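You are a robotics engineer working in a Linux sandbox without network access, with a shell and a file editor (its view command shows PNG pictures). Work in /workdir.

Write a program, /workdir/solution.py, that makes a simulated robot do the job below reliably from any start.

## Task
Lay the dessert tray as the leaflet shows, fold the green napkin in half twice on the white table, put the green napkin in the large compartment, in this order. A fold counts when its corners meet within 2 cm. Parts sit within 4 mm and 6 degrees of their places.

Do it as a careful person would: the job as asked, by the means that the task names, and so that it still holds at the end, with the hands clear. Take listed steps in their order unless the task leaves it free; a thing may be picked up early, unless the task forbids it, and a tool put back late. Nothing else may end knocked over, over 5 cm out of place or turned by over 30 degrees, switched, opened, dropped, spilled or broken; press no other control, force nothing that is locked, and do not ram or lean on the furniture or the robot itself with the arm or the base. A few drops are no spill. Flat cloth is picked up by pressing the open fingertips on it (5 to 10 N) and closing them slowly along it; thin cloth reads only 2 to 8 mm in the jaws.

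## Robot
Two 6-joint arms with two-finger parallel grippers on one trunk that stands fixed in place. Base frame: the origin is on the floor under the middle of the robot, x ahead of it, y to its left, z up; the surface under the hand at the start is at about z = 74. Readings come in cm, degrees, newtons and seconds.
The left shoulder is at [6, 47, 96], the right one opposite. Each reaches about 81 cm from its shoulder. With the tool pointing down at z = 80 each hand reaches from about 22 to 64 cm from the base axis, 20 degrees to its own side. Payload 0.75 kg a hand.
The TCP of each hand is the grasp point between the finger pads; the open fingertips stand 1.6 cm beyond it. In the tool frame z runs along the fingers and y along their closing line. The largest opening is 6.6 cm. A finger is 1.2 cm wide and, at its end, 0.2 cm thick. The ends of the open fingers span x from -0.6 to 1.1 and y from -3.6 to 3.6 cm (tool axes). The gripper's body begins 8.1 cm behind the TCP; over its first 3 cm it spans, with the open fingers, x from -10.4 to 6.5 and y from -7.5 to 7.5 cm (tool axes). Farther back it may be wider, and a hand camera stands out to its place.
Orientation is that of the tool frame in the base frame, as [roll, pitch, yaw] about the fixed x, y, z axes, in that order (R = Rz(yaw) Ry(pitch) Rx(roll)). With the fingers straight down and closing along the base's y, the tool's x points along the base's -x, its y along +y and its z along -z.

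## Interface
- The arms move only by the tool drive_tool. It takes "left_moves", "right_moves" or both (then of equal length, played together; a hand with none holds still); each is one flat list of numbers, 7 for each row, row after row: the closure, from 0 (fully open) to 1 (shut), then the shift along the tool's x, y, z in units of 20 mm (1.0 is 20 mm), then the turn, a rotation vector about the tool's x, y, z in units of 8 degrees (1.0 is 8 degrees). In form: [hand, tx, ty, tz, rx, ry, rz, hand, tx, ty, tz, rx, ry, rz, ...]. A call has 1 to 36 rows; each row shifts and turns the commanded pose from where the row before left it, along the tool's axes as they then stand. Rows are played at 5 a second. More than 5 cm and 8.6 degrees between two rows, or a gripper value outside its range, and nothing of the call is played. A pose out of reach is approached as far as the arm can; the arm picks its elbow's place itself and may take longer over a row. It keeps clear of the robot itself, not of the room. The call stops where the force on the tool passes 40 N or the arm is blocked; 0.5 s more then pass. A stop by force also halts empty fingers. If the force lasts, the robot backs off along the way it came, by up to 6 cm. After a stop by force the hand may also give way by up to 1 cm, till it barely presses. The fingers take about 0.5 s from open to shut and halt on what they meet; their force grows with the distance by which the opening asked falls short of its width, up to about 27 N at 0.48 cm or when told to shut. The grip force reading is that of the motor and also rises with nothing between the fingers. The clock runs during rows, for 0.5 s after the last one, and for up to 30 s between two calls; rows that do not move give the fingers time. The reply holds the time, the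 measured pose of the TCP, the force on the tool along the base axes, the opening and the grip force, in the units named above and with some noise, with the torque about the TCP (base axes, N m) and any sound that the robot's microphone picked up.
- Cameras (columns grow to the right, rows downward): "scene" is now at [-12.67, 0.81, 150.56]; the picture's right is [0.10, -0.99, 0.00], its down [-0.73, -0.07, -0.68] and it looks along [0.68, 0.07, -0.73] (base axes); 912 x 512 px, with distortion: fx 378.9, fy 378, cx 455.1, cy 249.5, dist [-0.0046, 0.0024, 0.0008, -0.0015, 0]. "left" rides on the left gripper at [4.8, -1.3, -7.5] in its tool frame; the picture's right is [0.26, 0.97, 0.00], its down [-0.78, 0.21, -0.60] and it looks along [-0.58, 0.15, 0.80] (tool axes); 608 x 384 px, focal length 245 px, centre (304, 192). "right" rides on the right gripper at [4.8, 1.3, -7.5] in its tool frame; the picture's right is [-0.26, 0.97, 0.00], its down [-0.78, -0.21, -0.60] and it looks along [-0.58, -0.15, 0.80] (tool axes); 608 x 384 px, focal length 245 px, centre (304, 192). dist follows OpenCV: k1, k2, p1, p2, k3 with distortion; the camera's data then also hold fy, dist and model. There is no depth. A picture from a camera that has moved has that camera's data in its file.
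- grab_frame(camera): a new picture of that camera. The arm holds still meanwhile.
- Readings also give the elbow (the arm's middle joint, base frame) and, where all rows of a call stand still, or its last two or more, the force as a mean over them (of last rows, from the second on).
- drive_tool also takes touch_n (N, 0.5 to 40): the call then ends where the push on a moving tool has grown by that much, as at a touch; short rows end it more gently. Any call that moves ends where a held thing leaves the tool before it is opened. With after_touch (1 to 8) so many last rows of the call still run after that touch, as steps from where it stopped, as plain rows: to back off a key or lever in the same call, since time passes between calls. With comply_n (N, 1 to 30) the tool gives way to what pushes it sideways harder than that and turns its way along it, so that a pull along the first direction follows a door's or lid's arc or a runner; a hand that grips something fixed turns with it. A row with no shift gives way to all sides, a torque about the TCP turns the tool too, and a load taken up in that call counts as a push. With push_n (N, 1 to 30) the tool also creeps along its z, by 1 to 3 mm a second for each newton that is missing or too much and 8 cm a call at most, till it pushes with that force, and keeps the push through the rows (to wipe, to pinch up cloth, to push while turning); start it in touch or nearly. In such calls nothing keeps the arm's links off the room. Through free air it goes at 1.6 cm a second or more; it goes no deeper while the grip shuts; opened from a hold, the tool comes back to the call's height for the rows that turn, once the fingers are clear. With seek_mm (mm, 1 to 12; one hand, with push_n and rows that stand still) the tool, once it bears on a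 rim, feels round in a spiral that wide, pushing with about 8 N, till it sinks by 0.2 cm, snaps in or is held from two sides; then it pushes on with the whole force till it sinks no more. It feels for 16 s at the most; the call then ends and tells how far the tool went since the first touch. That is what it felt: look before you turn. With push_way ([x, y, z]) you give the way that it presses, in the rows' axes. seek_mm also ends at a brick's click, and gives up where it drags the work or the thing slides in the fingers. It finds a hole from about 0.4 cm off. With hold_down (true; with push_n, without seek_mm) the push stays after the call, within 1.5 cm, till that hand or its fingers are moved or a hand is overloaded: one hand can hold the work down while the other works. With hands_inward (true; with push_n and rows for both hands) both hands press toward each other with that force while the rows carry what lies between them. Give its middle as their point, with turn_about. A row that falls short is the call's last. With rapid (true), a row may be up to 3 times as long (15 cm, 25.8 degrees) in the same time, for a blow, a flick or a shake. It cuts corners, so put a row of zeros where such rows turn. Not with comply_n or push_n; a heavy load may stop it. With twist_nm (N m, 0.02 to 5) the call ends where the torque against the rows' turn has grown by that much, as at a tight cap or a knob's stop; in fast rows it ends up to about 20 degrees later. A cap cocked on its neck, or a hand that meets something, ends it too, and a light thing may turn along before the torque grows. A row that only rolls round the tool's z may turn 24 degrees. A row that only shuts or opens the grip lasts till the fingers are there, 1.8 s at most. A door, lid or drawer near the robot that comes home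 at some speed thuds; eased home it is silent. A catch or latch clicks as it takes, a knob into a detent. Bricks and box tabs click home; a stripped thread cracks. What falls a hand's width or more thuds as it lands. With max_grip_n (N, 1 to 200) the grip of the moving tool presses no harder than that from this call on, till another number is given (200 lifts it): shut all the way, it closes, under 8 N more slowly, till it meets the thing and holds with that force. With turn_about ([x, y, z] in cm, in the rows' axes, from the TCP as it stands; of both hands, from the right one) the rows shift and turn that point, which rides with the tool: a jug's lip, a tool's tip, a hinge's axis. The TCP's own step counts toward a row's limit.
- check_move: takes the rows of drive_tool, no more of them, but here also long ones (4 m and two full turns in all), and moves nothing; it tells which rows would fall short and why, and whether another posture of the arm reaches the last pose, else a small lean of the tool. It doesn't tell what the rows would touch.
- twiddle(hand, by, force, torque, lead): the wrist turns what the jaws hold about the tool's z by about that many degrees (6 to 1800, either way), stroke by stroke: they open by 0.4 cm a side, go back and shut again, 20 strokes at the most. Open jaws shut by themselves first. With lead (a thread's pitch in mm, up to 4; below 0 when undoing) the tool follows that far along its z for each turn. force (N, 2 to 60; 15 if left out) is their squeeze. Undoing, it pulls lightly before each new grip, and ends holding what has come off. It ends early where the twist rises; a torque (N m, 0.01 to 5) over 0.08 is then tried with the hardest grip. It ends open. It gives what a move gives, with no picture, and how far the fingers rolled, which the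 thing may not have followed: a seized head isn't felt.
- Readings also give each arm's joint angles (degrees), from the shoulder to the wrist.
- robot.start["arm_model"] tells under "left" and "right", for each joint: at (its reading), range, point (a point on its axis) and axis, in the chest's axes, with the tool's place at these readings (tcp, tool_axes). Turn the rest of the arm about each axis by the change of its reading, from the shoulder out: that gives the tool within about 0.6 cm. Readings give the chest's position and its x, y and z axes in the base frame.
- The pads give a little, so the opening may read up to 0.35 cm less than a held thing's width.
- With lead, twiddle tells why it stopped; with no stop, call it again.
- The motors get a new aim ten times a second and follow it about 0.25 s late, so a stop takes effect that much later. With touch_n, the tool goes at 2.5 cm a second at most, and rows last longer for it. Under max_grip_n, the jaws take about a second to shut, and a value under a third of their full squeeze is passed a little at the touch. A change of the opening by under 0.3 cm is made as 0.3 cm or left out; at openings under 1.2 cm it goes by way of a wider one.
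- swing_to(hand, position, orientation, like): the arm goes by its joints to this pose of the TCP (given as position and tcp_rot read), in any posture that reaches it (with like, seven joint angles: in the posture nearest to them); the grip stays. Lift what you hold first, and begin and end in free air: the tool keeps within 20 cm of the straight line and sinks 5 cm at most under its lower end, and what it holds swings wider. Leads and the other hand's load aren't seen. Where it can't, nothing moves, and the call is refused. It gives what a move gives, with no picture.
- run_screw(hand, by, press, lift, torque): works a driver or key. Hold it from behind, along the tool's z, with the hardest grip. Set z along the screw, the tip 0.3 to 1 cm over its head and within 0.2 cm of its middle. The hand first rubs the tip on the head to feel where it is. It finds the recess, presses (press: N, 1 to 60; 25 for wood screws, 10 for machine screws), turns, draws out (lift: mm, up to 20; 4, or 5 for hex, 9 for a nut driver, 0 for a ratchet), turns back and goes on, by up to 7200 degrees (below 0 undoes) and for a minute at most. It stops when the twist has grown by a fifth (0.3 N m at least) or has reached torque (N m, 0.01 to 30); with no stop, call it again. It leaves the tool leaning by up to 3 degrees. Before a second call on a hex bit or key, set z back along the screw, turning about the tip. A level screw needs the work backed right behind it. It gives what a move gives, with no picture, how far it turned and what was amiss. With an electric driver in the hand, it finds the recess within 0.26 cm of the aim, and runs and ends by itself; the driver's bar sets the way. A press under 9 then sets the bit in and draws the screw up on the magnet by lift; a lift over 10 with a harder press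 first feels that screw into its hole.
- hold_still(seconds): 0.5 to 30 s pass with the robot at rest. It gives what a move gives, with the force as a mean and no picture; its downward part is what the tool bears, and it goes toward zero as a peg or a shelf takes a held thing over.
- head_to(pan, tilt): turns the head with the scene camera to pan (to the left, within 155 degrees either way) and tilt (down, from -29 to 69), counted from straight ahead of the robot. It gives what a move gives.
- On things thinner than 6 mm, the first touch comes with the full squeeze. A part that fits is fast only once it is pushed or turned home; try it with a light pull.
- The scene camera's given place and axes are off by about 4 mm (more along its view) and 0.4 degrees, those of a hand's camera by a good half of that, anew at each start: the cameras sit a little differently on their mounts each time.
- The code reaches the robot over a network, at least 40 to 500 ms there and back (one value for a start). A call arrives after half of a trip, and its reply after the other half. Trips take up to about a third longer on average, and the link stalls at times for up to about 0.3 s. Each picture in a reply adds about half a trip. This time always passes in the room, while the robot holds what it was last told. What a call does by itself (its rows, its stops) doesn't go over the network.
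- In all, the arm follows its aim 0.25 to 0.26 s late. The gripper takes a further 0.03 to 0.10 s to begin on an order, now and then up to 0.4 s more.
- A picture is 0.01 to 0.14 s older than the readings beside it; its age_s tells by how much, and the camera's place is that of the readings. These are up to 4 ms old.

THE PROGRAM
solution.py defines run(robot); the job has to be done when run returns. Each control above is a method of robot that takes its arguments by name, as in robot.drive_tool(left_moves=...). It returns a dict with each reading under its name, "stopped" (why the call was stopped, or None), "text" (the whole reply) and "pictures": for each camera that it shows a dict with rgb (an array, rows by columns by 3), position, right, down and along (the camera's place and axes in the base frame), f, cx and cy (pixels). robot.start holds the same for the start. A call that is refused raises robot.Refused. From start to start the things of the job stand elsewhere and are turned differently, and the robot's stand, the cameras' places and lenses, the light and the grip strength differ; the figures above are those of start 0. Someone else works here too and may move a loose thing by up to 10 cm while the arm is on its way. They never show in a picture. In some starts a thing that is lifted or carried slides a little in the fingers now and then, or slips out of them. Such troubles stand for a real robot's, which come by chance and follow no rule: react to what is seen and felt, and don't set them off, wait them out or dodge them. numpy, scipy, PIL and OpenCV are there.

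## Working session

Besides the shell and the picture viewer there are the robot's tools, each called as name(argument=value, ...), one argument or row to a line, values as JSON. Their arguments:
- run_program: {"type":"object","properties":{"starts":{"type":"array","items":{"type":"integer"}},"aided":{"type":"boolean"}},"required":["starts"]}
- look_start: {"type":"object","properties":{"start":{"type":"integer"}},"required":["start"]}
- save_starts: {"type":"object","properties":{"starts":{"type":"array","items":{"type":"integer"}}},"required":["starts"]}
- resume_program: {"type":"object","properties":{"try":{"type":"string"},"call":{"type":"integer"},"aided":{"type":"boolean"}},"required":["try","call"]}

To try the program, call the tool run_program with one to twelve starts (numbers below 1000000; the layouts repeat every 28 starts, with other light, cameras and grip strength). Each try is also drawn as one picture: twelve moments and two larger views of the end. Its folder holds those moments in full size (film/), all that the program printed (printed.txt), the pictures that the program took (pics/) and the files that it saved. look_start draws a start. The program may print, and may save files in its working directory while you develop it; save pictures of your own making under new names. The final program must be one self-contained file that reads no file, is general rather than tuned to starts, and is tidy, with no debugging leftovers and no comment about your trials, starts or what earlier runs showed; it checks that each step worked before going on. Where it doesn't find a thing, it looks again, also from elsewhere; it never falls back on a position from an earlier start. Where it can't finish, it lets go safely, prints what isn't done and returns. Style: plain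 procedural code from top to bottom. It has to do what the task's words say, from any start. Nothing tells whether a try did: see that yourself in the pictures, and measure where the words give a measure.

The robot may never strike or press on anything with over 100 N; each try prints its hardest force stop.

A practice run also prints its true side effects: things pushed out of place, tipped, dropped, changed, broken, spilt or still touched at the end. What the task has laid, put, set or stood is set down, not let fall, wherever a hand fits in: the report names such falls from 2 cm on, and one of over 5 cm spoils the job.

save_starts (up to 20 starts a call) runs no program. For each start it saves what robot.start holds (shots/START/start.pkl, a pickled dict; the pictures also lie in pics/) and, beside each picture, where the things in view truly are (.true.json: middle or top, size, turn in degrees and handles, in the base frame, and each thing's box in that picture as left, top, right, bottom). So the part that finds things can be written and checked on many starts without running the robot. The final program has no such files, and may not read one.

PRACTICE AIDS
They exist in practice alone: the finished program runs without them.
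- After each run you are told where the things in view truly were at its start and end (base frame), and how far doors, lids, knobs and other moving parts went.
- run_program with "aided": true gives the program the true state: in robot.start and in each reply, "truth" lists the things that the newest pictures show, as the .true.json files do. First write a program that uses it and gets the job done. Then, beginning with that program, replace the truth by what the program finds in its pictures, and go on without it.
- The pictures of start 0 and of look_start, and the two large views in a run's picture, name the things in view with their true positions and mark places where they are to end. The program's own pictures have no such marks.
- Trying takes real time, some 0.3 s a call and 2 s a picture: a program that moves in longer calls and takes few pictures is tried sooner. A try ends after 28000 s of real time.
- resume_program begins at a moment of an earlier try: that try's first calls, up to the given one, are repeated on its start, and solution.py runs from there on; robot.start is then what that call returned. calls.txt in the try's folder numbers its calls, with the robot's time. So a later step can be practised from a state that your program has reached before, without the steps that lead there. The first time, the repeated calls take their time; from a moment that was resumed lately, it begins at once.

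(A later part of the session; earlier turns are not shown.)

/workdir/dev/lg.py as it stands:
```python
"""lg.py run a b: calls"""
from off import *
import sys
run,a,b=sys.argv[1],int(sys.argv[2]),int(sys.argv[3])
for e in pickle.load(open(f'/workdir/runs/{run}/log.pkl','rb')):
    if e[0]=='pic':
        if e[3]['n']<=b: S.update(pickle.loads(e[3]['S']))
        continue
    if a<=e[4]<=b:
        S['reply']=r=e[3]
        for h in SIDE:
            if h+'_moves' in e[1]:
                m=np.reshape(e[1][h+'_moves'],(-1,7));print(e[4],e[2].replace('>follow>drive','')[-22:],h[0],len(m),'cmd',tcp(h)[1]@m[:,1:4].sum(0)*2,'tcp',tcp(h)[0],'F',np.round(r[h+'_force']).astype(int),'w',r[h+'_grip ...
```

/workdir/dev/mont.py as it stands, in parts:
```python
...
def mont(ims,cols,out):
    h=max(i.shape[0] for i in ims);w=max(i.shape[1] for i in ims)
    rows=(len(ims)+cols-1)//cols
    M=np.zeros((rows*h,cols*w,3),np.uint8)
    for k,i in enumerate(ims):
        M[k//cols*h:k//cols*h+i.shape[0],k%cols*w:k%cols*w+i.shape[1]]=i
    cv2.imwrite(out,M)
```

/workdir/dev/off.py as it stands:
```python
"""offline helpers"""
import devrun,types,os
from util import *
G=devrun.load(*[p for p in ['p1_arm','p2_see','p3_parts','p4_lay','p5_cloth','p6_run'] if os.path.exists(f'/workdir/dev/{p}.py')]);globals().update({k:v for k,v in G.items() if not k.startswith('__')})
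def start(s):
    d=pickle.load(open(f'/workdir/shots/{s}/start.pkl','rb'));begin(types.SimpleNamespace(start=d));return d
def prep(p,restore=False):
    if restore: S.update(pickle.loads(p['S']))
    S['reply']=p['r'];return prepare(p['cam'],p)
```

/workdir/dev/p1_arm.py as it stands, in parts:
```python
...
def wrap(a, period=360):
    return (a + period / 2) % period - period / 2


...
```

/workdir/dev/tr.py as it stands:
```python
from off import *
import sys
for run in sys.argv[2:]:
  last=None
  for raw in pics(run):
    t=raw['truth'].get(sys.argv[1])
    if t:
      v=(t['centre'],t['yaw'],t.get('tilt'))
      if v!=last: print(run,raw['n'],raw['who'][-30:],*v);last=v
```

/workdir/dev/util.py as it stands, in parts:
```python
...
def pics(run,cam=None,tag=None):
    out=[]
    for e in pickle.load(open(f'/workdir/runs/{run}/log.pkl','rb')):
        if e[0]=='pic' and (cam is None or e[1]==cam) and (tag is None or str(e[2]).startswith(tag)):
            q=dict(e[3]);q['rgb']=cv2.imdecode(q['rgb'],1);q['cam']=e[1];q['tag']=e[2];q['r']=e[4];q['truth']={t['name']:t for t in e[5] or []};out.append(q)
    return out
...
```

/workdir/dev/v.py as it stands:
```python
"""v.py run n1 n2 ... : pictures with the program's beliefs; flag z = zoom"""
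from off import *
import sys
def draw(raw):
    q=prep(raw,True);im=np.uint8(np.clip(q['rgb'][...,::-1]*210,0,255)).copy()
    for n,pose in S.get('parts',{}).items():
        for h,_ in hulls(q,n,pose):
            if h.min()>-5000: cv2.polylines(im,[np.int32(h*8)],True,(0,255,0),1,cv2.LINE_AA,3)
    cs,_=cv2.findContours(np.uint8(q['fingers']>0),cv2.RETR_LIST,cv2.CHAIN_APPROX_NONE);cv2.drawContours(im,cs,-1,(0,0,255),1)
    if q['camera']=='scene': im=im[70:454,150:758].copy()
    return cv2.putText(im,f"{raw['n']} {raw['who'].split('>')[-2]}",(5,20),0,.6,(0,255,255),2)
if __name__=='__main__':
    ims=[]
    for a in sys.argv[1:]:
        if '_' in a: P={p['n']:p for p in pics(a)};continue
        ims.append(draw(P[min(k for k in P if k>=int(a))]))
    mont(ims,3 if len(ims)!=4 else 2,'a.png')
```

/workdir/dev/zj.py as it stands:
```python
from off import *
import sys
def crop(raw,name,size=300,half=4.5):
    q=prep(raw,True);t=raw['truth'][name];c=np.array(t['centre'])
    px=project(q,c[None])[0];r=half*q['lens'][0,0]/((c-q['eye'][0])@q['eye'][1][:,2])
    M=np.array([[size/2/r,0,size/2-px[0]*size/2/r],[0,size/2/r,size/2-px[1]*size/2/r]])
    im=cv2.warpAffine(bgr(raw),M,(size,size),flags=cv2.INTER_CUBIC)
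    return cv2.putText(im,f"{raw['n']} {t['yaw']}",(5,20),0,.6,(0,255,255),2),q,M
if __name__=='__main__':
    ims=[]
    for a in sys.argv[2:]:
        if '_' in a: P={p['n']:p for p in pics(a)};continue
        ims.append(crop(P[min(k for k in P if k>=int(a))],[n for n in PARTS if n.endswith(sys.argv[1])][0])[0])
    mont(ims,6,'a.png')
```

```bash
cd /workdir/dev; awk '$1>=28 && $1<=368' ../runs/010_start19/out.txt | cut -c1-100 | head -75; python tr.py 'mousse glass' 010_start19 | head -20;python tr.py 'dessert tray' 010_start19;  python v.py 010_start19 31 42 50 56 70 179 354 356 359
```

```text
28 [  41.24  -35.82 -178.56] 25.0 [67.   9.5  1. ] {'scene': array([ 0.09,  0.14,  0.12, -0.18,  0.0
28 cost 7.96
28 PLAN mousse glass right (40, np.int64(45), 0) [ 48.02 -27.13  74.6 ]
32 locate mousse glass [-0.1  -0.09 -0.01] 1.0
35 locate mousse glass [-0.08 -0.06  0.02] 0.97
40 locate mousse glass [-0.26 -0.21  0.04] 0.84
42 grasp off [-0.09  0.06  0.32]
44 width 5.42
49 matches 15 9 [ 0.04 -0.06 -0.02]
49 held [0.04 0.08 0.04] [-0.   -0.69  0.  ] 0.81
49 put [ 0.06 -0.03  2.37] [-0.03 -1.05 -0.5 ]
51 matches 16 11 [ 0.02 -0.09 -0.04]
51 held [-0.    0.02  0.  ] [-0.  0.  0.] 0.84
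51 put [-0.04  0.04  1.41] [-0.23  0.22  0.52]
68 matches 18 11 [-0.04 -0.05 -0.01]
68 held [-0.11 -0.01  0.08] [ 0.   -2.08 -0.  ] 0.91
68 put [ 0.11 -0.14  0.78] [-1.64 -1.37  0.1 ]
73 down [-0.07  0.16  0.6 ]
75 matches 18 11 [-0.1  -0.08  0.01]
75 held [0.25 0.01 0.04] [ 0.   -0.56  0.  ] 0.34
75 put [-0.81  0.02  1.98] [-1.73 -0.42 -0.5 ]
77 matches 16 9 [-0.03 -0.11 -0.02]
77 held [-0.08 -0.04  0.02] [-0.   -0.69  0.  ] 0.4
77 put [ 0.   -0.09  1.52] [-0.28 -1.05 -0.65]
85 matches 17 10 [-0.04 -0.1  -0.03]
85 held [-0.11  0.02  0.03] [ 0.   -0.96 -0.  ] 0.4
85 put [ 0.06 -0.02  0.64] [-0.7  -1.04  0.33]
89 down [0.1  0.15 0.65]
91 matches 15 10 [-0.05 -0.13 -0.02]
91 held [ 0.09 -0.02  0.02] [-0.   -0.33  0.  ] 0.35
91 put [-0.36  0.37  2.22] [-0.42 -0.8   0.  ]
93 matches 15 8 [-0.14 -0.08  0.01]
93 held [-0.05 -0.    0.01] [ 0.  -0.4 -0. ] 0.35
93 put [-0.13 -0.19  1.9 ] [-0.32 -0.27  0.26]
110 matches 16 12 [-0.21 -0.11  0.04]
110 held [-0.06  0.02  0.01] [-0.   -0.49 -0.  ] 0.38
110 put [ 0.03 -0.07  0.69] [-0.65 -0.64  1.16]
114 down [ 0.1  -0.06  0.65]
116 matches 13 9 [-0.15 -0.09 -0.01]
116 held [-0.29 -0.    0.02] [ 0.   -1.67 -0.  ] 0.63
116 put [ 0.11 -0.51  2.29] [-1.68 -1.39  0.81]
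118 matches 19 12 [-0.21 -0.14  0.01]
118 held [-0.15 -0.01  0.04] [ 0.   -1.25 -0.  ] 0.91
118 put [ 0.09 -0.05  1.91] [-0.44 -1.37  0.2 ]
135 matches 20 14 [-0.23 -0.28 -0.09]
135 held [-0.08  0.01  0.04] [ 0.   -1.55 -0.  ] 0.8
135 put [0.27 0.32 0.74] [-0.67 -1.57 -0.41]
140 down [-0.08  0.1   0.6 ]
142 matches 17 11 [-0.11  0.19 -0.02]
142 held [-0.1  -0.    0.03] [ 0.  -1.4 -0. ] 0.94
142 put [-0.4  -0.29  2.36] [-2.13 -1.68 -1.  ]
144 matches 17 12 [-0.14  0.19  0.04]
144 held [-0.06 -0.02  0.03] [ 0.   -0.47 -0.  ] 0.88
144 put [ 0.07 -0.17  1.76] [-0.03 -0.69  0.21]
151 matches 18 13 [-0.11  0.22 -0.  ]
151 held [-0.02 -0.02  0.03] [ 0.   -0.08 -0.  ] 0.86
151 put [ 0.17 -0.03  0.98] [ 0.08 -0.39  0.93]
155 down [0.07 0.02 0.98]
157 matches 18 13 [-0.1   0.26 -0.  ]
157 held [-0.03  0.    0.03] [ 0.   -0.12 -0.  ] 0.8
157 put [-0.69 -0.23  2.35] [-0.1  1.1 -0.7]
159 matches 18 13 [-0.03  0.17 -0.03]
159 held [-0.03 -0.02  0.03] [ 0.   -0.14 -0.  ] 0.86
159 put [-0.08 -0.12  1.68] [ 0.09 -0.16  0.08]
173 matches 19 15 [-0.04  0.33 -0.02]
173 held [-0.02 -0.01  0.03] [ 0.   -0.11 -0.  ] 0.89
173 put [-0.15  0.22  0.72] [-0.64 -0.33 -0.03]
177 down [0.02 0.03 0.73]
179 matches 6 11 [ 0.15 -0.29 -0.02]
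179 no tray
184 held [-0.02  0.    0.03] [ 0.   -0.07 -0.  ] 0.91
184 put [-0.56 -0.23  2.26] [0.09 0.15 0.25]
186 held [-0.03 -0.01  0.03] [ 0.   -0.16 -0.  ] 0.91
186 put [-0.33 -0.39  1.86] [ 0.02 -0.32 -0.08]
191 held [-0.03 -0.02  0.02] [ 0.   -0.14 -0.  ] 0.91
010_start19 3 main>survey>overview>look [53.6, 4.3, 77.2] 6.0 0
010_start19 49 t>watch_held>look_by_tray>look [48.7, -27.2, 80.1] -70.0 1
010_start19 51 t>watch_held>look_by_tray>look [48.7, -27.2, 79.2] -70.0 0
010_start19 68 t>watch_held>look_by_tray>look [48.8, -27.4, 78.5] -70.0 3
010_start19 75 t>watch_held>look_by_tray>look [48.3, -27.3, 79.9] -72.0 8
010_start19 77 t>watch_held>look_by_tray>look [49.0, -27.4, 79.4] -72.0 7
010_start19 85 t>watch_held>look_by_tray>look [49.0, -27.3, 78.5] -71.0 6
010_start19 91 t>watch_held>look_by_tray>look [48.8, -27.0, 80.1] -72.0 8
010_start19 93 t>watch_held>look_by_tray>look [49.0, -27.6, 79.7] -72.0 7
010_start19 110 t>watch_held>look_by_tray>look [49.2, -27.4, 78.5] -71.0 7
010_start19 116 t>watch_held>look_by_tray>look [49.0, -27.7, 80.0] -71.0 5
010_start19 118 t>watch_held>look_by_tray>look [49.0, -27.3, 79.6] -72.0 3
010_start19 135 t>watch_held>look_by_tray>look [49.0, -27.0, 78.5] -72.0 4
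010_start19 142 t>watch_held>look_by_tray>look [48.4, -27.8, 80.0] -74.0 5
010_start19 144 t>watch_held>look_by_tray>look [48.9, -27.8, 79.3] -73.0 2
010_start19 151 t>watch_held>look_by_tray>look [49.0, -27.6, 78.6] -72.0 2
010_start19 157 t>watch_held>look_by_tray>look [48.2, -27.8, 79.9] -73.0 1
010_start19 159 t>watch_held>look_by_tray>look [48.6, -27.6, 79.3] -73.0 2
010_start19 173 t>watch_held>look_by_tray>look [48.5, -27.3, 78.4] -73.0 2
010_start19 179 t>watch_held>look_by_tray>look [48.1, -28.2, 79.8] -74.0 3
010_start19 3 main>survey>overview>look [41.5, -35.6, 75.0] -178.0 0
010_start19 68 t>watch_held>look_by_tray>look [41.6, -35.6, 75.0] -178.0 0
010_start19 110 t>watch_held>look_by_tray>look [41.7, -35.5, 75.0] -178.0 0
010_start19 135 t>watch_held>look_by_tray>look [41.8, -35.4, 75.0] -178.0 0
010_start19 142 t>watch_held>look_by_tray>look [41.8, -35.6, 75.0] -178.0 0
010_start19 173 t>watch_held>look_by_tray>look [41.7, -35.7, 75.0] -179.0 0
010_start19 179 t>watch_held>look_by_tray>look [41.6, -36.0, 75.0] -179.0 0
010_start19 276 t>watch_held>look_by_tray>look [41.7, -35.9, 75.0] -179.0 0
010_start19 308 t>watch_held>look_by_tray>look [41.8, -35.9, 75.0] -179.0 0
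010_start19 354 y>sits_right>look_by_tray>look [41.9, -35.9, 75.0] -179.0 0
010_start19 459 t>watch_held>look_by_tray>look [41.9, -35.8, 75.0] -179.0 0
010_start19 555 t>watch_held>look_by_tray>look [41.8, -36.0, 75.0] -179.0 0
010_start19 588 t>watch_held>look_by_tray>look [41.7, -36.0, 75.0] -179.0 0
010_start19 600 t>watch_held>look_by_tray>look [41.8, -35.9, 75.0] -179.0 0
010_start19 614 t>watch_held>look_by_tray>look [42.0, -35.8, 75.0] -179.0 0
010_start19 667 t>watch_held>look_by_tray>look [42.0, -35.9, 75.0] -179.0 0
010_start19 722 y>sits_right>look_by_tray>look [41.9, -35.9, 75.0] -179.0 0
010_start19 758 y>sits_right>look_by_tray>look [41.8, -35.9, 75.0] -179.0 0
010_start19 779 t>watch_held>look_by_tray>look [41.8, -36.0, 75.0] -178.0 0
010_start19 795 t>watch_held>look_by_tray>look [41.9, -35.9, 75.0] -179.0 0
010_start19 801 t>watch_held>look_by_tray>look [42.0, -35.7, 75.0] -179.0 0
```

View /workdir/dev/a.png

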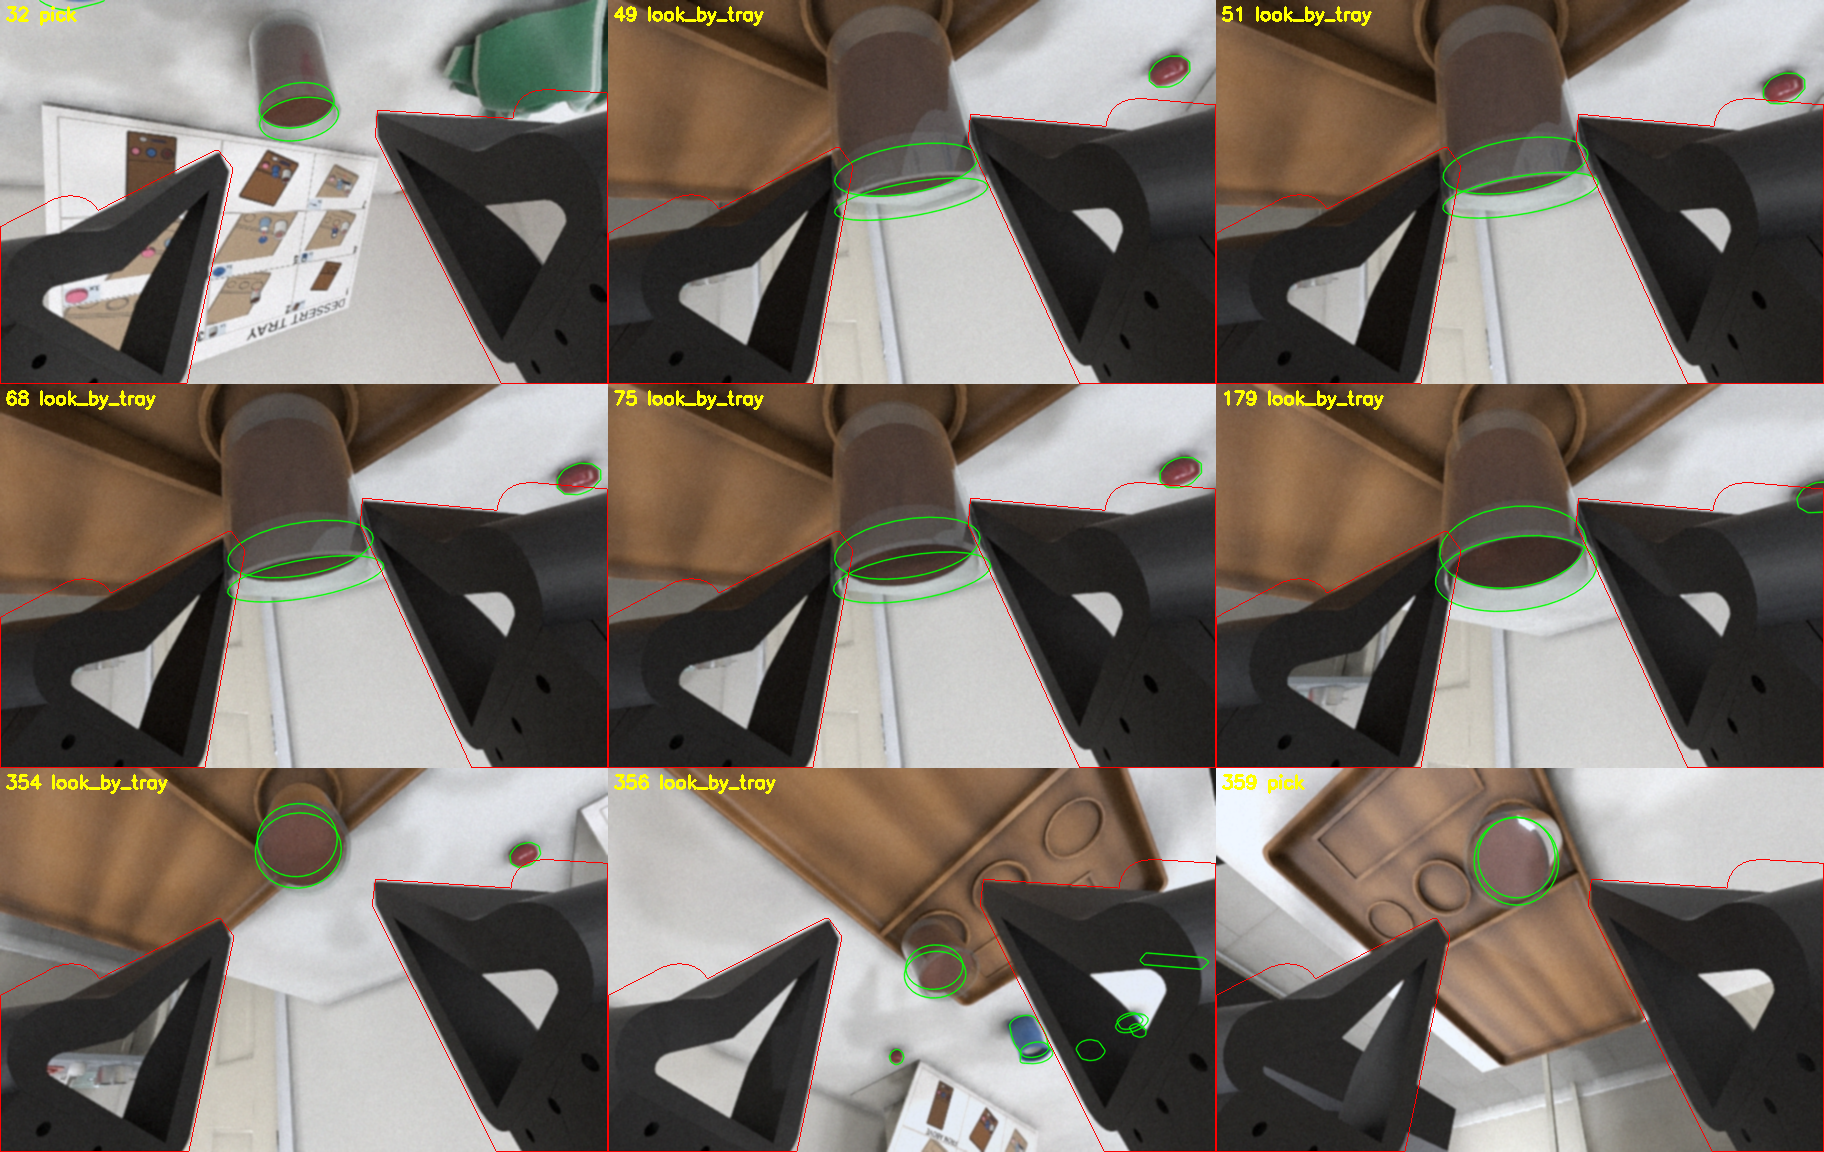

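```bash
cd /workdir/dev; python lg.py 010_start19 47 74; python lg.py 010_start10 100 130;  awk '$1>=354 && $1<=396' ../runs/010_start19/out.txt | cut -c1-100 | grep -v cost
```

```text
47 carry>move r 12 cmd [-15.86 -10.06  -1.79] tcp [ 48.62 -27.33  82.92] F [12  7 -9] w 5.42 21.6 
48 carry>move r 3 cmd [-0.72 -0.23 -2.61] tcp [ 48.32 -27.29  82.04] F [1 1 2] w 5.42 21.4 
50 lay>put r 5 cmd [ 0.4   0.11 -0.63] tcp [ 48.24 -27.26  81.09] F [-10  -6   2] w 5.42 21.7 
52 lay>put>settle>drive r 1 cmd [ 0.03 -0.04 -0.26] tcp [ 48.22 -27.25  80.86] F [-11  -7   4] w 5.42 22.1 
53 lay>put>settle>drive r 1 cmd [ 0.06 -0.04 -0.24] tcp [ 48.51 -27.22  80.8 ] F [-4 -2  3] w 5.42 21.6 
54 lay>put>settle>drive r 1 cmd [-0.24 -0.08 -0.14] tcp [ 48.37 -27.22  80.61] F [-4 -4  1] w 5.42 22.0 
55 lay>put>settle>drive r 1 cmd [-0.09 -0.06 -0.04] tcp [ 48.11 -27.37  80.45] F [-9 -7  4] w 5.42 21.9 
56 lay>put>settle>drive r 1 cmd [0.19 0.08 0.1 ] tcp [ 48.33 -27.33  80.58] F [-6 -5  3] w 5.42 21.4 
57 lay>put>settle>drive r 1 cmd [-0.04  0.04 -0.2 ] tcp [ 48.35 -27.33  80.49] F [-8 -6  5] w 5.42 21.8 
58 lay>put>settle>drive r 1 cmd [-0.06  0.05 -0.06] tcp [ 48.39 -27.32  80.49] F [-9 -7  6] w 5.42 21.8 
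59 lay>put>settle>drive r 1 cmd [-0.1   0.03 -0.08] tcp [ 48.35 -27.27  80.44] F [-5 -1  8] w 5.42 21.7 
60 lay>put>settle>drive r 1 cmd [-0.04 -0.01 -0.06] tcp [ 48.36 -27.25  80.44] F [-3  0  8] w 5.42 21.9 
61 lay>put>settle>drive r 1 cmd [-0.05 -0.04 -0.06] tcp [ 48.32 -27.2   80.43] F [-5 -6  7] w 5.42 21.4 
62 lay>put>settle>drive r 1 cmd [ 0.01 -0.09 -0.06] tcp [ 48.31 -27.19  80.43] F [-5 -5  5] w 5.41 21.7 
63 lay>put>settle>drive r 1 cmd [ 0.02 -0.11  0.05] tcp [ 48.28 -27.22  80.43] F [-6 -5  4] w 5.41 21.6 
64 lay>put>settle>drive r 1 cmd [ 0.04 -0.08  0.06] tcp [ 48.28 -27.22  80.43] F [-7 -5  4] w 5.41 21.8 
65 lay>put>settle>drive r 1 cmd [ 0.04 -0.08  0.06] tcp [ 48.28 -27.38  80.42] F [-5 -3  4] w 5.41 21.4 
66 lay>put>settle>drive r 1 cmd [ 0.01  0.1  -0.03] tcp [ 48.29 -27.38  80.42] F [-6 -4  4] w 5.41 20.9 
67 lay>put>settle>drive r 1 cmd [ 0.01  0.11 -0.04] tcp [ 48.32 -27.34  80.42] F [-5 -2  7] w 5.41 21.6 
69 lay>put>settle>drive r 1 cmd [-0.09  0.12 -0.41] tcp [ 48.41 -27.28  80.37] F [-8 -4 11] w 5.41 21.6 
70 lay>put>settle>drive r 1 cmd [-0.18  0.06 -0.15] tcp [ 48.34 -27.22  80.38] F [-7 -3 11] w 5.42 21.8 
71 lay>put>settle>drive r 1 cmd [-0.09  0.   -0.36] tcp [ 48.32 -27.19  80.35] F [-8 -2 15] w 5.41 21.5 
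72 lay>put>settle>drive r 1 cmd [-0.06 -0.03 -0.33] tcp [ 48.33 -27.17  80.34] F [-8 -1 19] w 5.41 21.5 
73 lay>put>settle>drive r 1 cmd [ 0.01 -0.    0.77] tcp [ 48.21 -27.07  80.24] F [-2  0  9] w 5.42 22.0 
74 put>move r 4 cmd [0.41 0.46 3.79] tcp [ 47.77 -27.27  81.77] F [  4   1 -11] w 5.41 21.7 
101 lay>put>settle>drive r 1 cmd [-0.02  0.01 -0.3 ] tcp [ 48.36 -27.61  79.76] F [-3 -2  3] w 5.4 19.2 
102 lay>put>settle>drive r 1 cmd [-0.09 -0.02 -0.3 ] tcp [ 48.4  -27.56  79.58] F [2 0 3] w 5.4 19.5 
103 lay>put>settle>drive r 1 cmd [-0.14 -0.07 -0.18] tcp [ 48.32 -27.52  79.43] F [-4 -1  4] w 5.4 19.3 
104 lay>put>settle>drive r 1 cmd [-0.06 -0.12 -0.03] tcp [ 48.32 -27.52  79.42] F [-4 -1  4] w 5.4 19.0 
105 lay>put>settle>drive r 1 cmd [-0.06 -0.12 -0.02] tcp [ 48.29 -27.61  79.41] F [-1  0  3] w 5.4 19.3 
106 lay>put>settle>drive r 1 cmd [0.   0.   0.14] tcp [ 48.26 -27.65  79.41] F [-6 -2  2] w 5.4 19.3 
107 lay>put>set_jaws>drive r 1 cmd [0. 0. 0.] tcp [ 48.23 -27.65  79.42] F [-8 -3  0] w 6.4 0.1 
108 withdraw>move r 8 cmd [ 0.64  0.77 11.05] tcp [ 48.35 -27.73  88.35] F [ 0 -1 -7] w 6.4 0.1 
109 s_right>set_jaws>drive r 1 cmd [0. 0. 0.] tcp [ 48.36 -27.73  88.4 ] F [ 0 -1 -8] w 6.4 0.0 
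111 travel>move r 15 cmd [-7.44 -4.68 -0.21] tcp [ 39.39 -24.95  89.19] F [13  8 -2] w 6.4 0.0 
113 travel>move r 19 cmd [12.16 -2.47 -5.47] tcp [ 50.21 -16.09  85.14] F [4 2 4] w 6.4 0.0 
114 ay>pick>set_jaws>drive r 1 cmd [0. 0. 0.] tcp [ 50.13 -16.1   84.87] F [4 3 4] w 4.09 0.0 
116 pick>move r 8 cmd [ 0.41 -0.36 -6.09] tcp [ 50.29 -16.03  79.01] F [-2 -2  5] w 4.09 0.0 
117 lay>pick>settle>drive r 1 cmd [-0.   -0.08 -0.23] tcp [ 50.38 -16.    78.95] F [3 3 6] w 4.09 0.2 
118 lay>pick>settle>drive r 1 cmd [-0.08 -0.11 -0.17] tcp [ 50.22 -16.17  78.56] F [3 3 3] w 4.09 0.1 
120 pick>move r 3 cmd [ 0.02  0.03 -1.76] tcp [ 50.05 -16.29  76.7 ] F [-7 -5  5] w 4.09 0.1 
121 lay>pick>settle>drive r 1 cmd [0.19 0.11 0.  ] tcp [ 50.35 -16.1   76.62] F [4 3 3] w 4.09 0.0 
122 lay>pick>settle>drive r 1 cmd [-0.07 -0.05 -0.3 ] tcp [ 50.37 -16.18  76.47] F [-6 -5  3] w 4.09 0.0 
123 lay>pick>settle>drive r 1 cmd [-0.09  0.02 -0.3 ] tcp [ 50.16 -16.22  75.97] F [-16 -11   4] w 4.09 0.0 
124 lay>pick>settle>drive r 1 cmd [ 0.09  0.06 -0.  ] tcp [ 50.19 -16.21  75.92] F [-13  -9   5] w 4.09 0.0 
126 ck>grip>set_jaws>drive r 1 cmd [0. 0. 0.] tcp [ 50.29 -16.1   75.87] F [-3 -1  2] w 2.16 5.3 
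127 lay>pick>grip>drive r 2 cmd [0. 0. 0.] tcp [ 50.29 -16.11  75.86] F [-3 -2  3] w 2.16 5.4 
128 carry>move r 9 cmd [ 0.56  0.86 11.05] tcp [ 50.3  -16.14  84.44] F [ 0  0 -8] w 2.16 5.0 
129 carry>move r 4 cmd [-1.26 -5.81 -0.33] tcp [ 49.22 -21.66  84.52] F [17 10 -4] w 2.15 5.4 
130 carry>move r 5 cmd [-0.95 -5.89 -0.06] tcp [ 48.39 -27.45  84.52] F [15  7 -3] w 2.14 4.8 
354 matches 28 10 [-0.44 -0.16  0.01]
354 locate mousse glass [ 0.61 -0.48 -0.01] 0.48
356 matches 116 89 [ 0.03 -0.04 -0.02]
356 sits mousse glass [ 0.24 -0.18  0.41] tilt 1.94 yaw 179.41 fit 0.49 2
356 PLAN mousse glass right (0, np.int64(255), 0) [ 48.62 -27.53  74.6 ]
359 locate mousse glass [-5.4  -0.03 -0.  ] 0.3
362 PLAN mousse glass right (0, np.int64(255), 0) [ 48.62 -27.53  74.6 ]
365 locate mousse glass [-1.36  5.66 -0.  ] 0.18
368 PLAN mousse glass right (0, np.int64(255), 0) [ 48.62 -27.53  74.6 ]
371 locate mousse glass [-6.23  0.95 -0.01] 0.35
372 PLAN mousse glass right (0, np.int64(285), 0) [ 48.62 -27.53  74.6 ]
375 locate mousse glass [ 5.22 -0.49  0.01] 0.39
376 PLAN mousse glass right (0, np.int64(255), 0) [ 48.62 -27.53  74.6 ]
379 locate mousse glass [-5.58  0.45 -0.01] 0.41
380 PLAN mousse glass right (0, np.int64(30), 0) [ 48.62 -27.53  74.6 ]
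383 locate mousse glass [ 5.39 -0.36  0.01] 0.47
384 PLAN mousse glass right (0, np.int64(255), 0) [ 48.62 -27.53  74.6 ]
387 locate mousse glass [-5.09 -0.09 -0.  ] 0.29
390 PLAN mousse glass right (0, np.int64(255), 0) [ 48.62 -27.53  74.6 ]
396 PLAN cherry right (50, np.int64(60), 0) [39. -5. 74.]
```

```bash
cd /workdir/dev; cat > t16.py <<'E'
from zj import *
ims=[];i2=[];i3=[]
for run,ns in (('010_start19',(354,356,359,371)),('010_start25',(69,71)),('010_start27',(50,59)),('010_start7',(52,75))):
    P={p['n']:p for p in pics(run)}
    for n in ns:
        raw=P[min(k for k in P if k>=n)];im,q,M=crop(raw,GLASS,300,6)
        ims.append(im)
        h=cv2.applyColorMap(np.uint8(np.clip((wrap(q['hue'])+25)/75*255,0,255)),cv2.COLORMAP_JET)*np.clip(q['vivid']/.4,0,1)[...,None]
        ims.append(cv2.warpAffine(np.uint8(h),M,(300,300)))
mont(ims,6,'a.png')
E
python t16.py
```

```text
(no output)
```

View /workdir/dev/a.png

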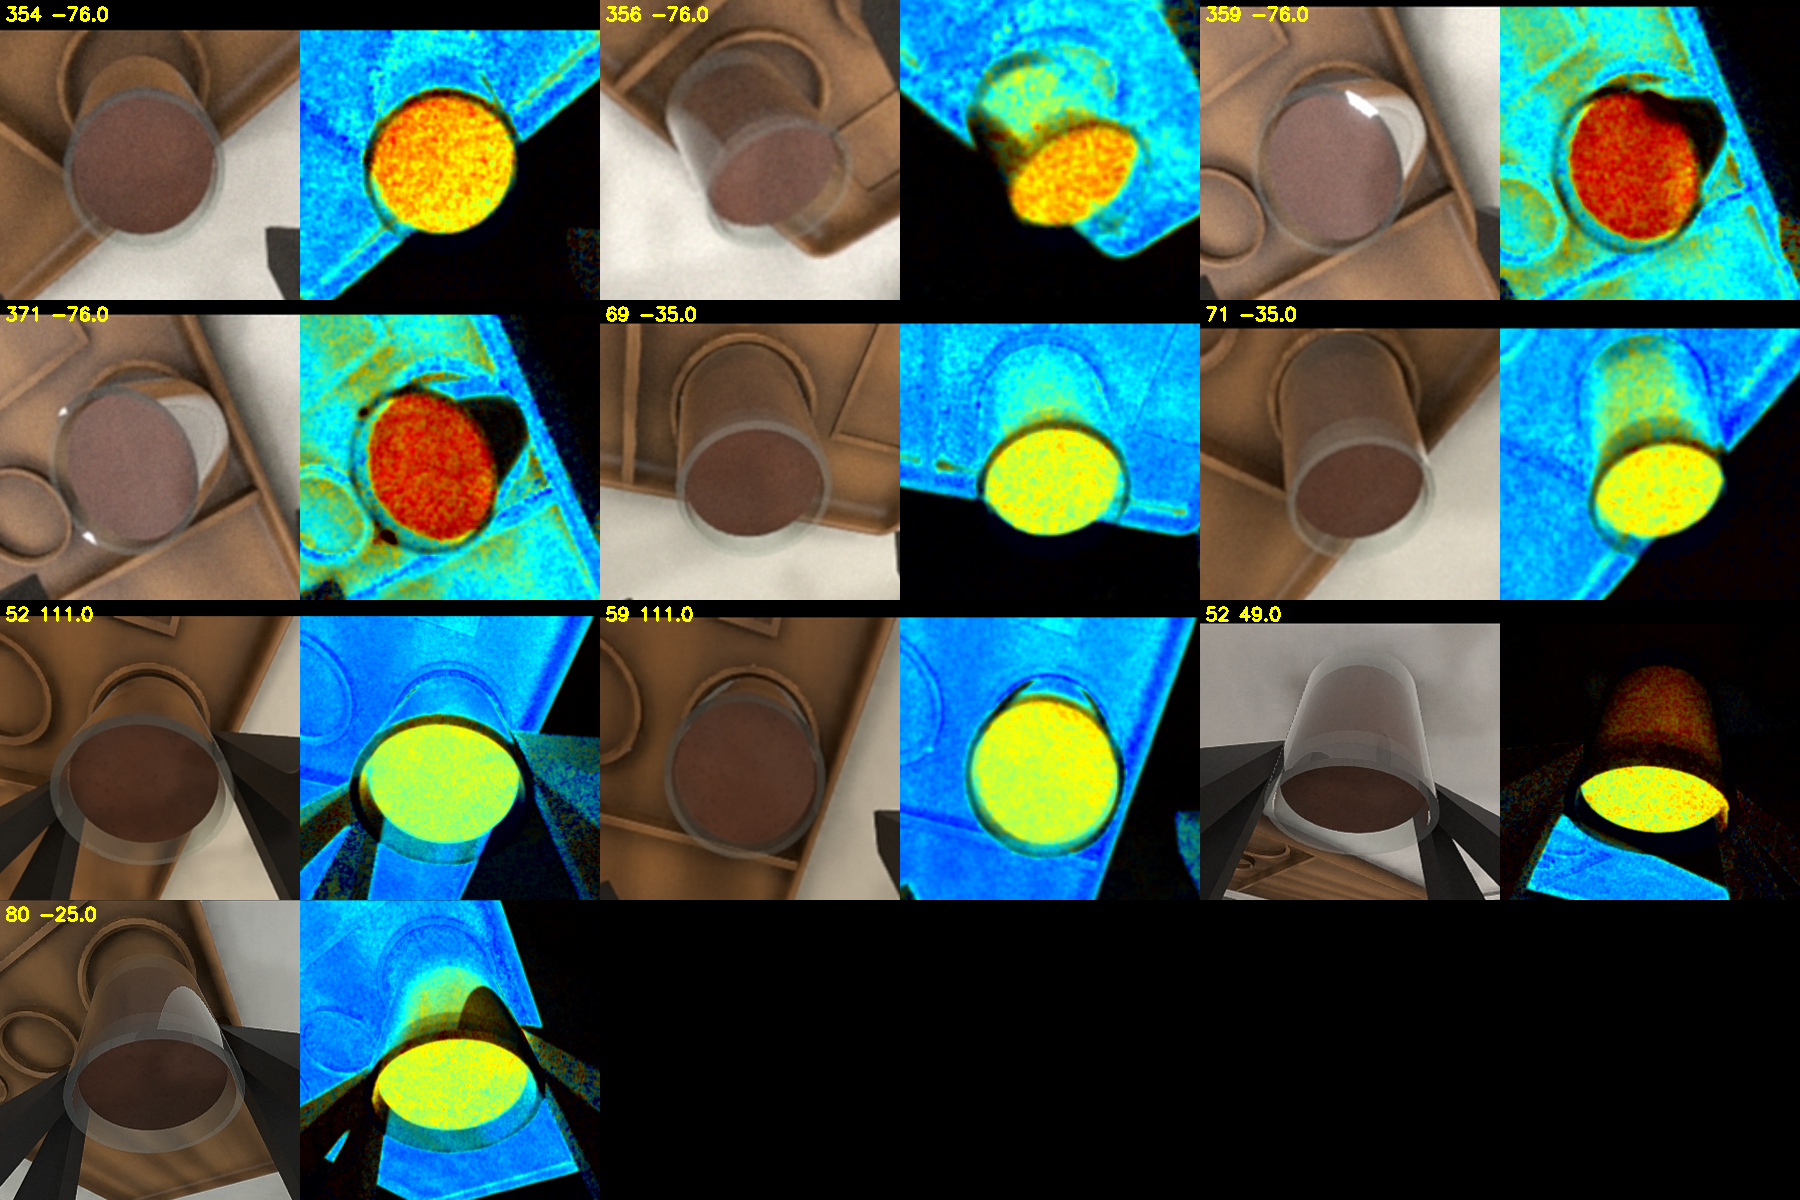

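```bash
cd /workdir/dev; for s in 4 7 10 19 25 27; do echo "== $s"; awk '/PLAN/{p=$3" "$4" "$5" "$6" "$7; gsub("np.int64","",p); n=0} / down /{gsub(/[\[\]]/,""); if(n==0) printf "\n%s %s:", $1, p; n++; printf " %s", $5}' ../runs/010_start$s/out.txt; echo; done | grep -v '^$' | cut -c1-90
```

```text
== 4
61 mousse glass right (30, (45),: 0.38 0.03
119 cherry left (20, (330), 0): -0.09
157 cherry right (10, (345), 0): -0.12
199 cherry right (10, (345), 0): -0.11
258 jug lid left (40, (315),: 0.32
290 jug lid left (40, (315),: 0.38
398 macaron right (30, (60), 0): -0.08
445 small spoon right (10, (180),: -0.15
483 small spoon right (10, (180),: -0.02
== 7
58 mousse glass left (20, (315),: 0.02
92 mousse glass right (10, (75),: -0.1
149 cherry left (10, (315), 0): -0.09
186 cherry right (0, (225), 0): -0.1
234 cream jug left (30, (135),: -0.01
280 cream jug right (0, (0),: -0.02
318 jug lid right (40, (30),: -0.13
349 jug lid right (0, (300),: -0.02
394 macaron left (40, (315), 0): -0.13
427 macaron right (0, (255), 0): -0.08
474 small spoon right (30, (180),: -0.07
== 10
64 mousse glass left (30, (315),: 0.01
106 mousse glass right (0, (180),: -0.07
142 cherry right (0, (255), 0): -0.03
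193 cream jug right (0, (0),: -0.06
240 jug lid right (20, (45),: -0.02
274 macaron right (40, (30), 0): 0.02
316 small spoon left (0, (180),: -0.14
356 small spoon right (0, (180),: -0.11
== 19
73 mousse glass right (40, (45),: 0.6 0.65 0.65 0.6 0.98 0.73 0.55
237 mousse glass right (40, (45),: 1. 0.83 0.91 1.08 1. 0.97 1.07
429 cherry right (50, (60), 0): -0.07
463 cherry right (0, (240), 0): 1.51 -0.2
530 cream jug right (-10, (0),: -0.02
565 cream jug right (0, (330),: -0.
598 cream jug right (0, (345),: 0.53 0.33 -0.01
678 cream jug right (0, (345),: -0.02
718 cream jug right (0, (345),: -0.05
754 cream jug right (0, (345),: -0.
799 cream jug right (0, (345),: 0.47 -0.02
848 jug lid right (10, (60),: -0.03
886 macaron right (30, (60), 0): -0.08
929 small spoon right (0, (180),: -0.15
== 25
65 mousse glass right (20, (45),: -0.05
105 cherry right (30, (30), 0): -0.15
145 cream jug left (10, (0),: -0.03
177 cream jug right (0, (345),: -0.02
214 jug lid left (30, (330),: 0.04
247 jug lid right (0, (255),: -0.02
284 macaron right (0, (45), 0): -0.05
321 small spoon right (20, (0),: -0.09
354 small spoon right (10, (180),: 1.38 -0.06
415 small spoon right (10, (180),: -0.08
452 small spoon right (10, (180),: -0.03
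494 small spoon right (10, (180),: -0.12
536 small spoon right (10, (180),: -0.04
573 small spoon right (10, (180),: 1.29 -0.03
629 small spoon right (10, (180),: -0.01
669 small spoon right (10, (180),: 1.44 -0.04
723 small spoon right (10, (180),: 0.01
== 27
55 mousse glass right (0, (285),: -0.07
91 cherry right (30, (45), 0): -0.1
179 jug lid right (-20, (225),: -0.04
212 jug lid right (0, (135),: -0.02
248 jug lid right (0, (135),: -0.03
283 jug lid right (0, (135),: 0.
321 jug lid right (0, (135),: -0.04
352 jug lid right (0, (135),: -0.02
384 jug lid right (0, (135),: -0.04
418 jug lid right (0, (135),: 0.01
453 jug lid right (0, (135),: -0.02
489 jug lid right (0, (135),: -0.
520 macaron right (50, (45), 0): -0.14
554 macaron right (0, (180), 0): -0.11
603 small spoon right (10, (0),: -0.1
656 small spoon right (20, (180),: -0.04
```

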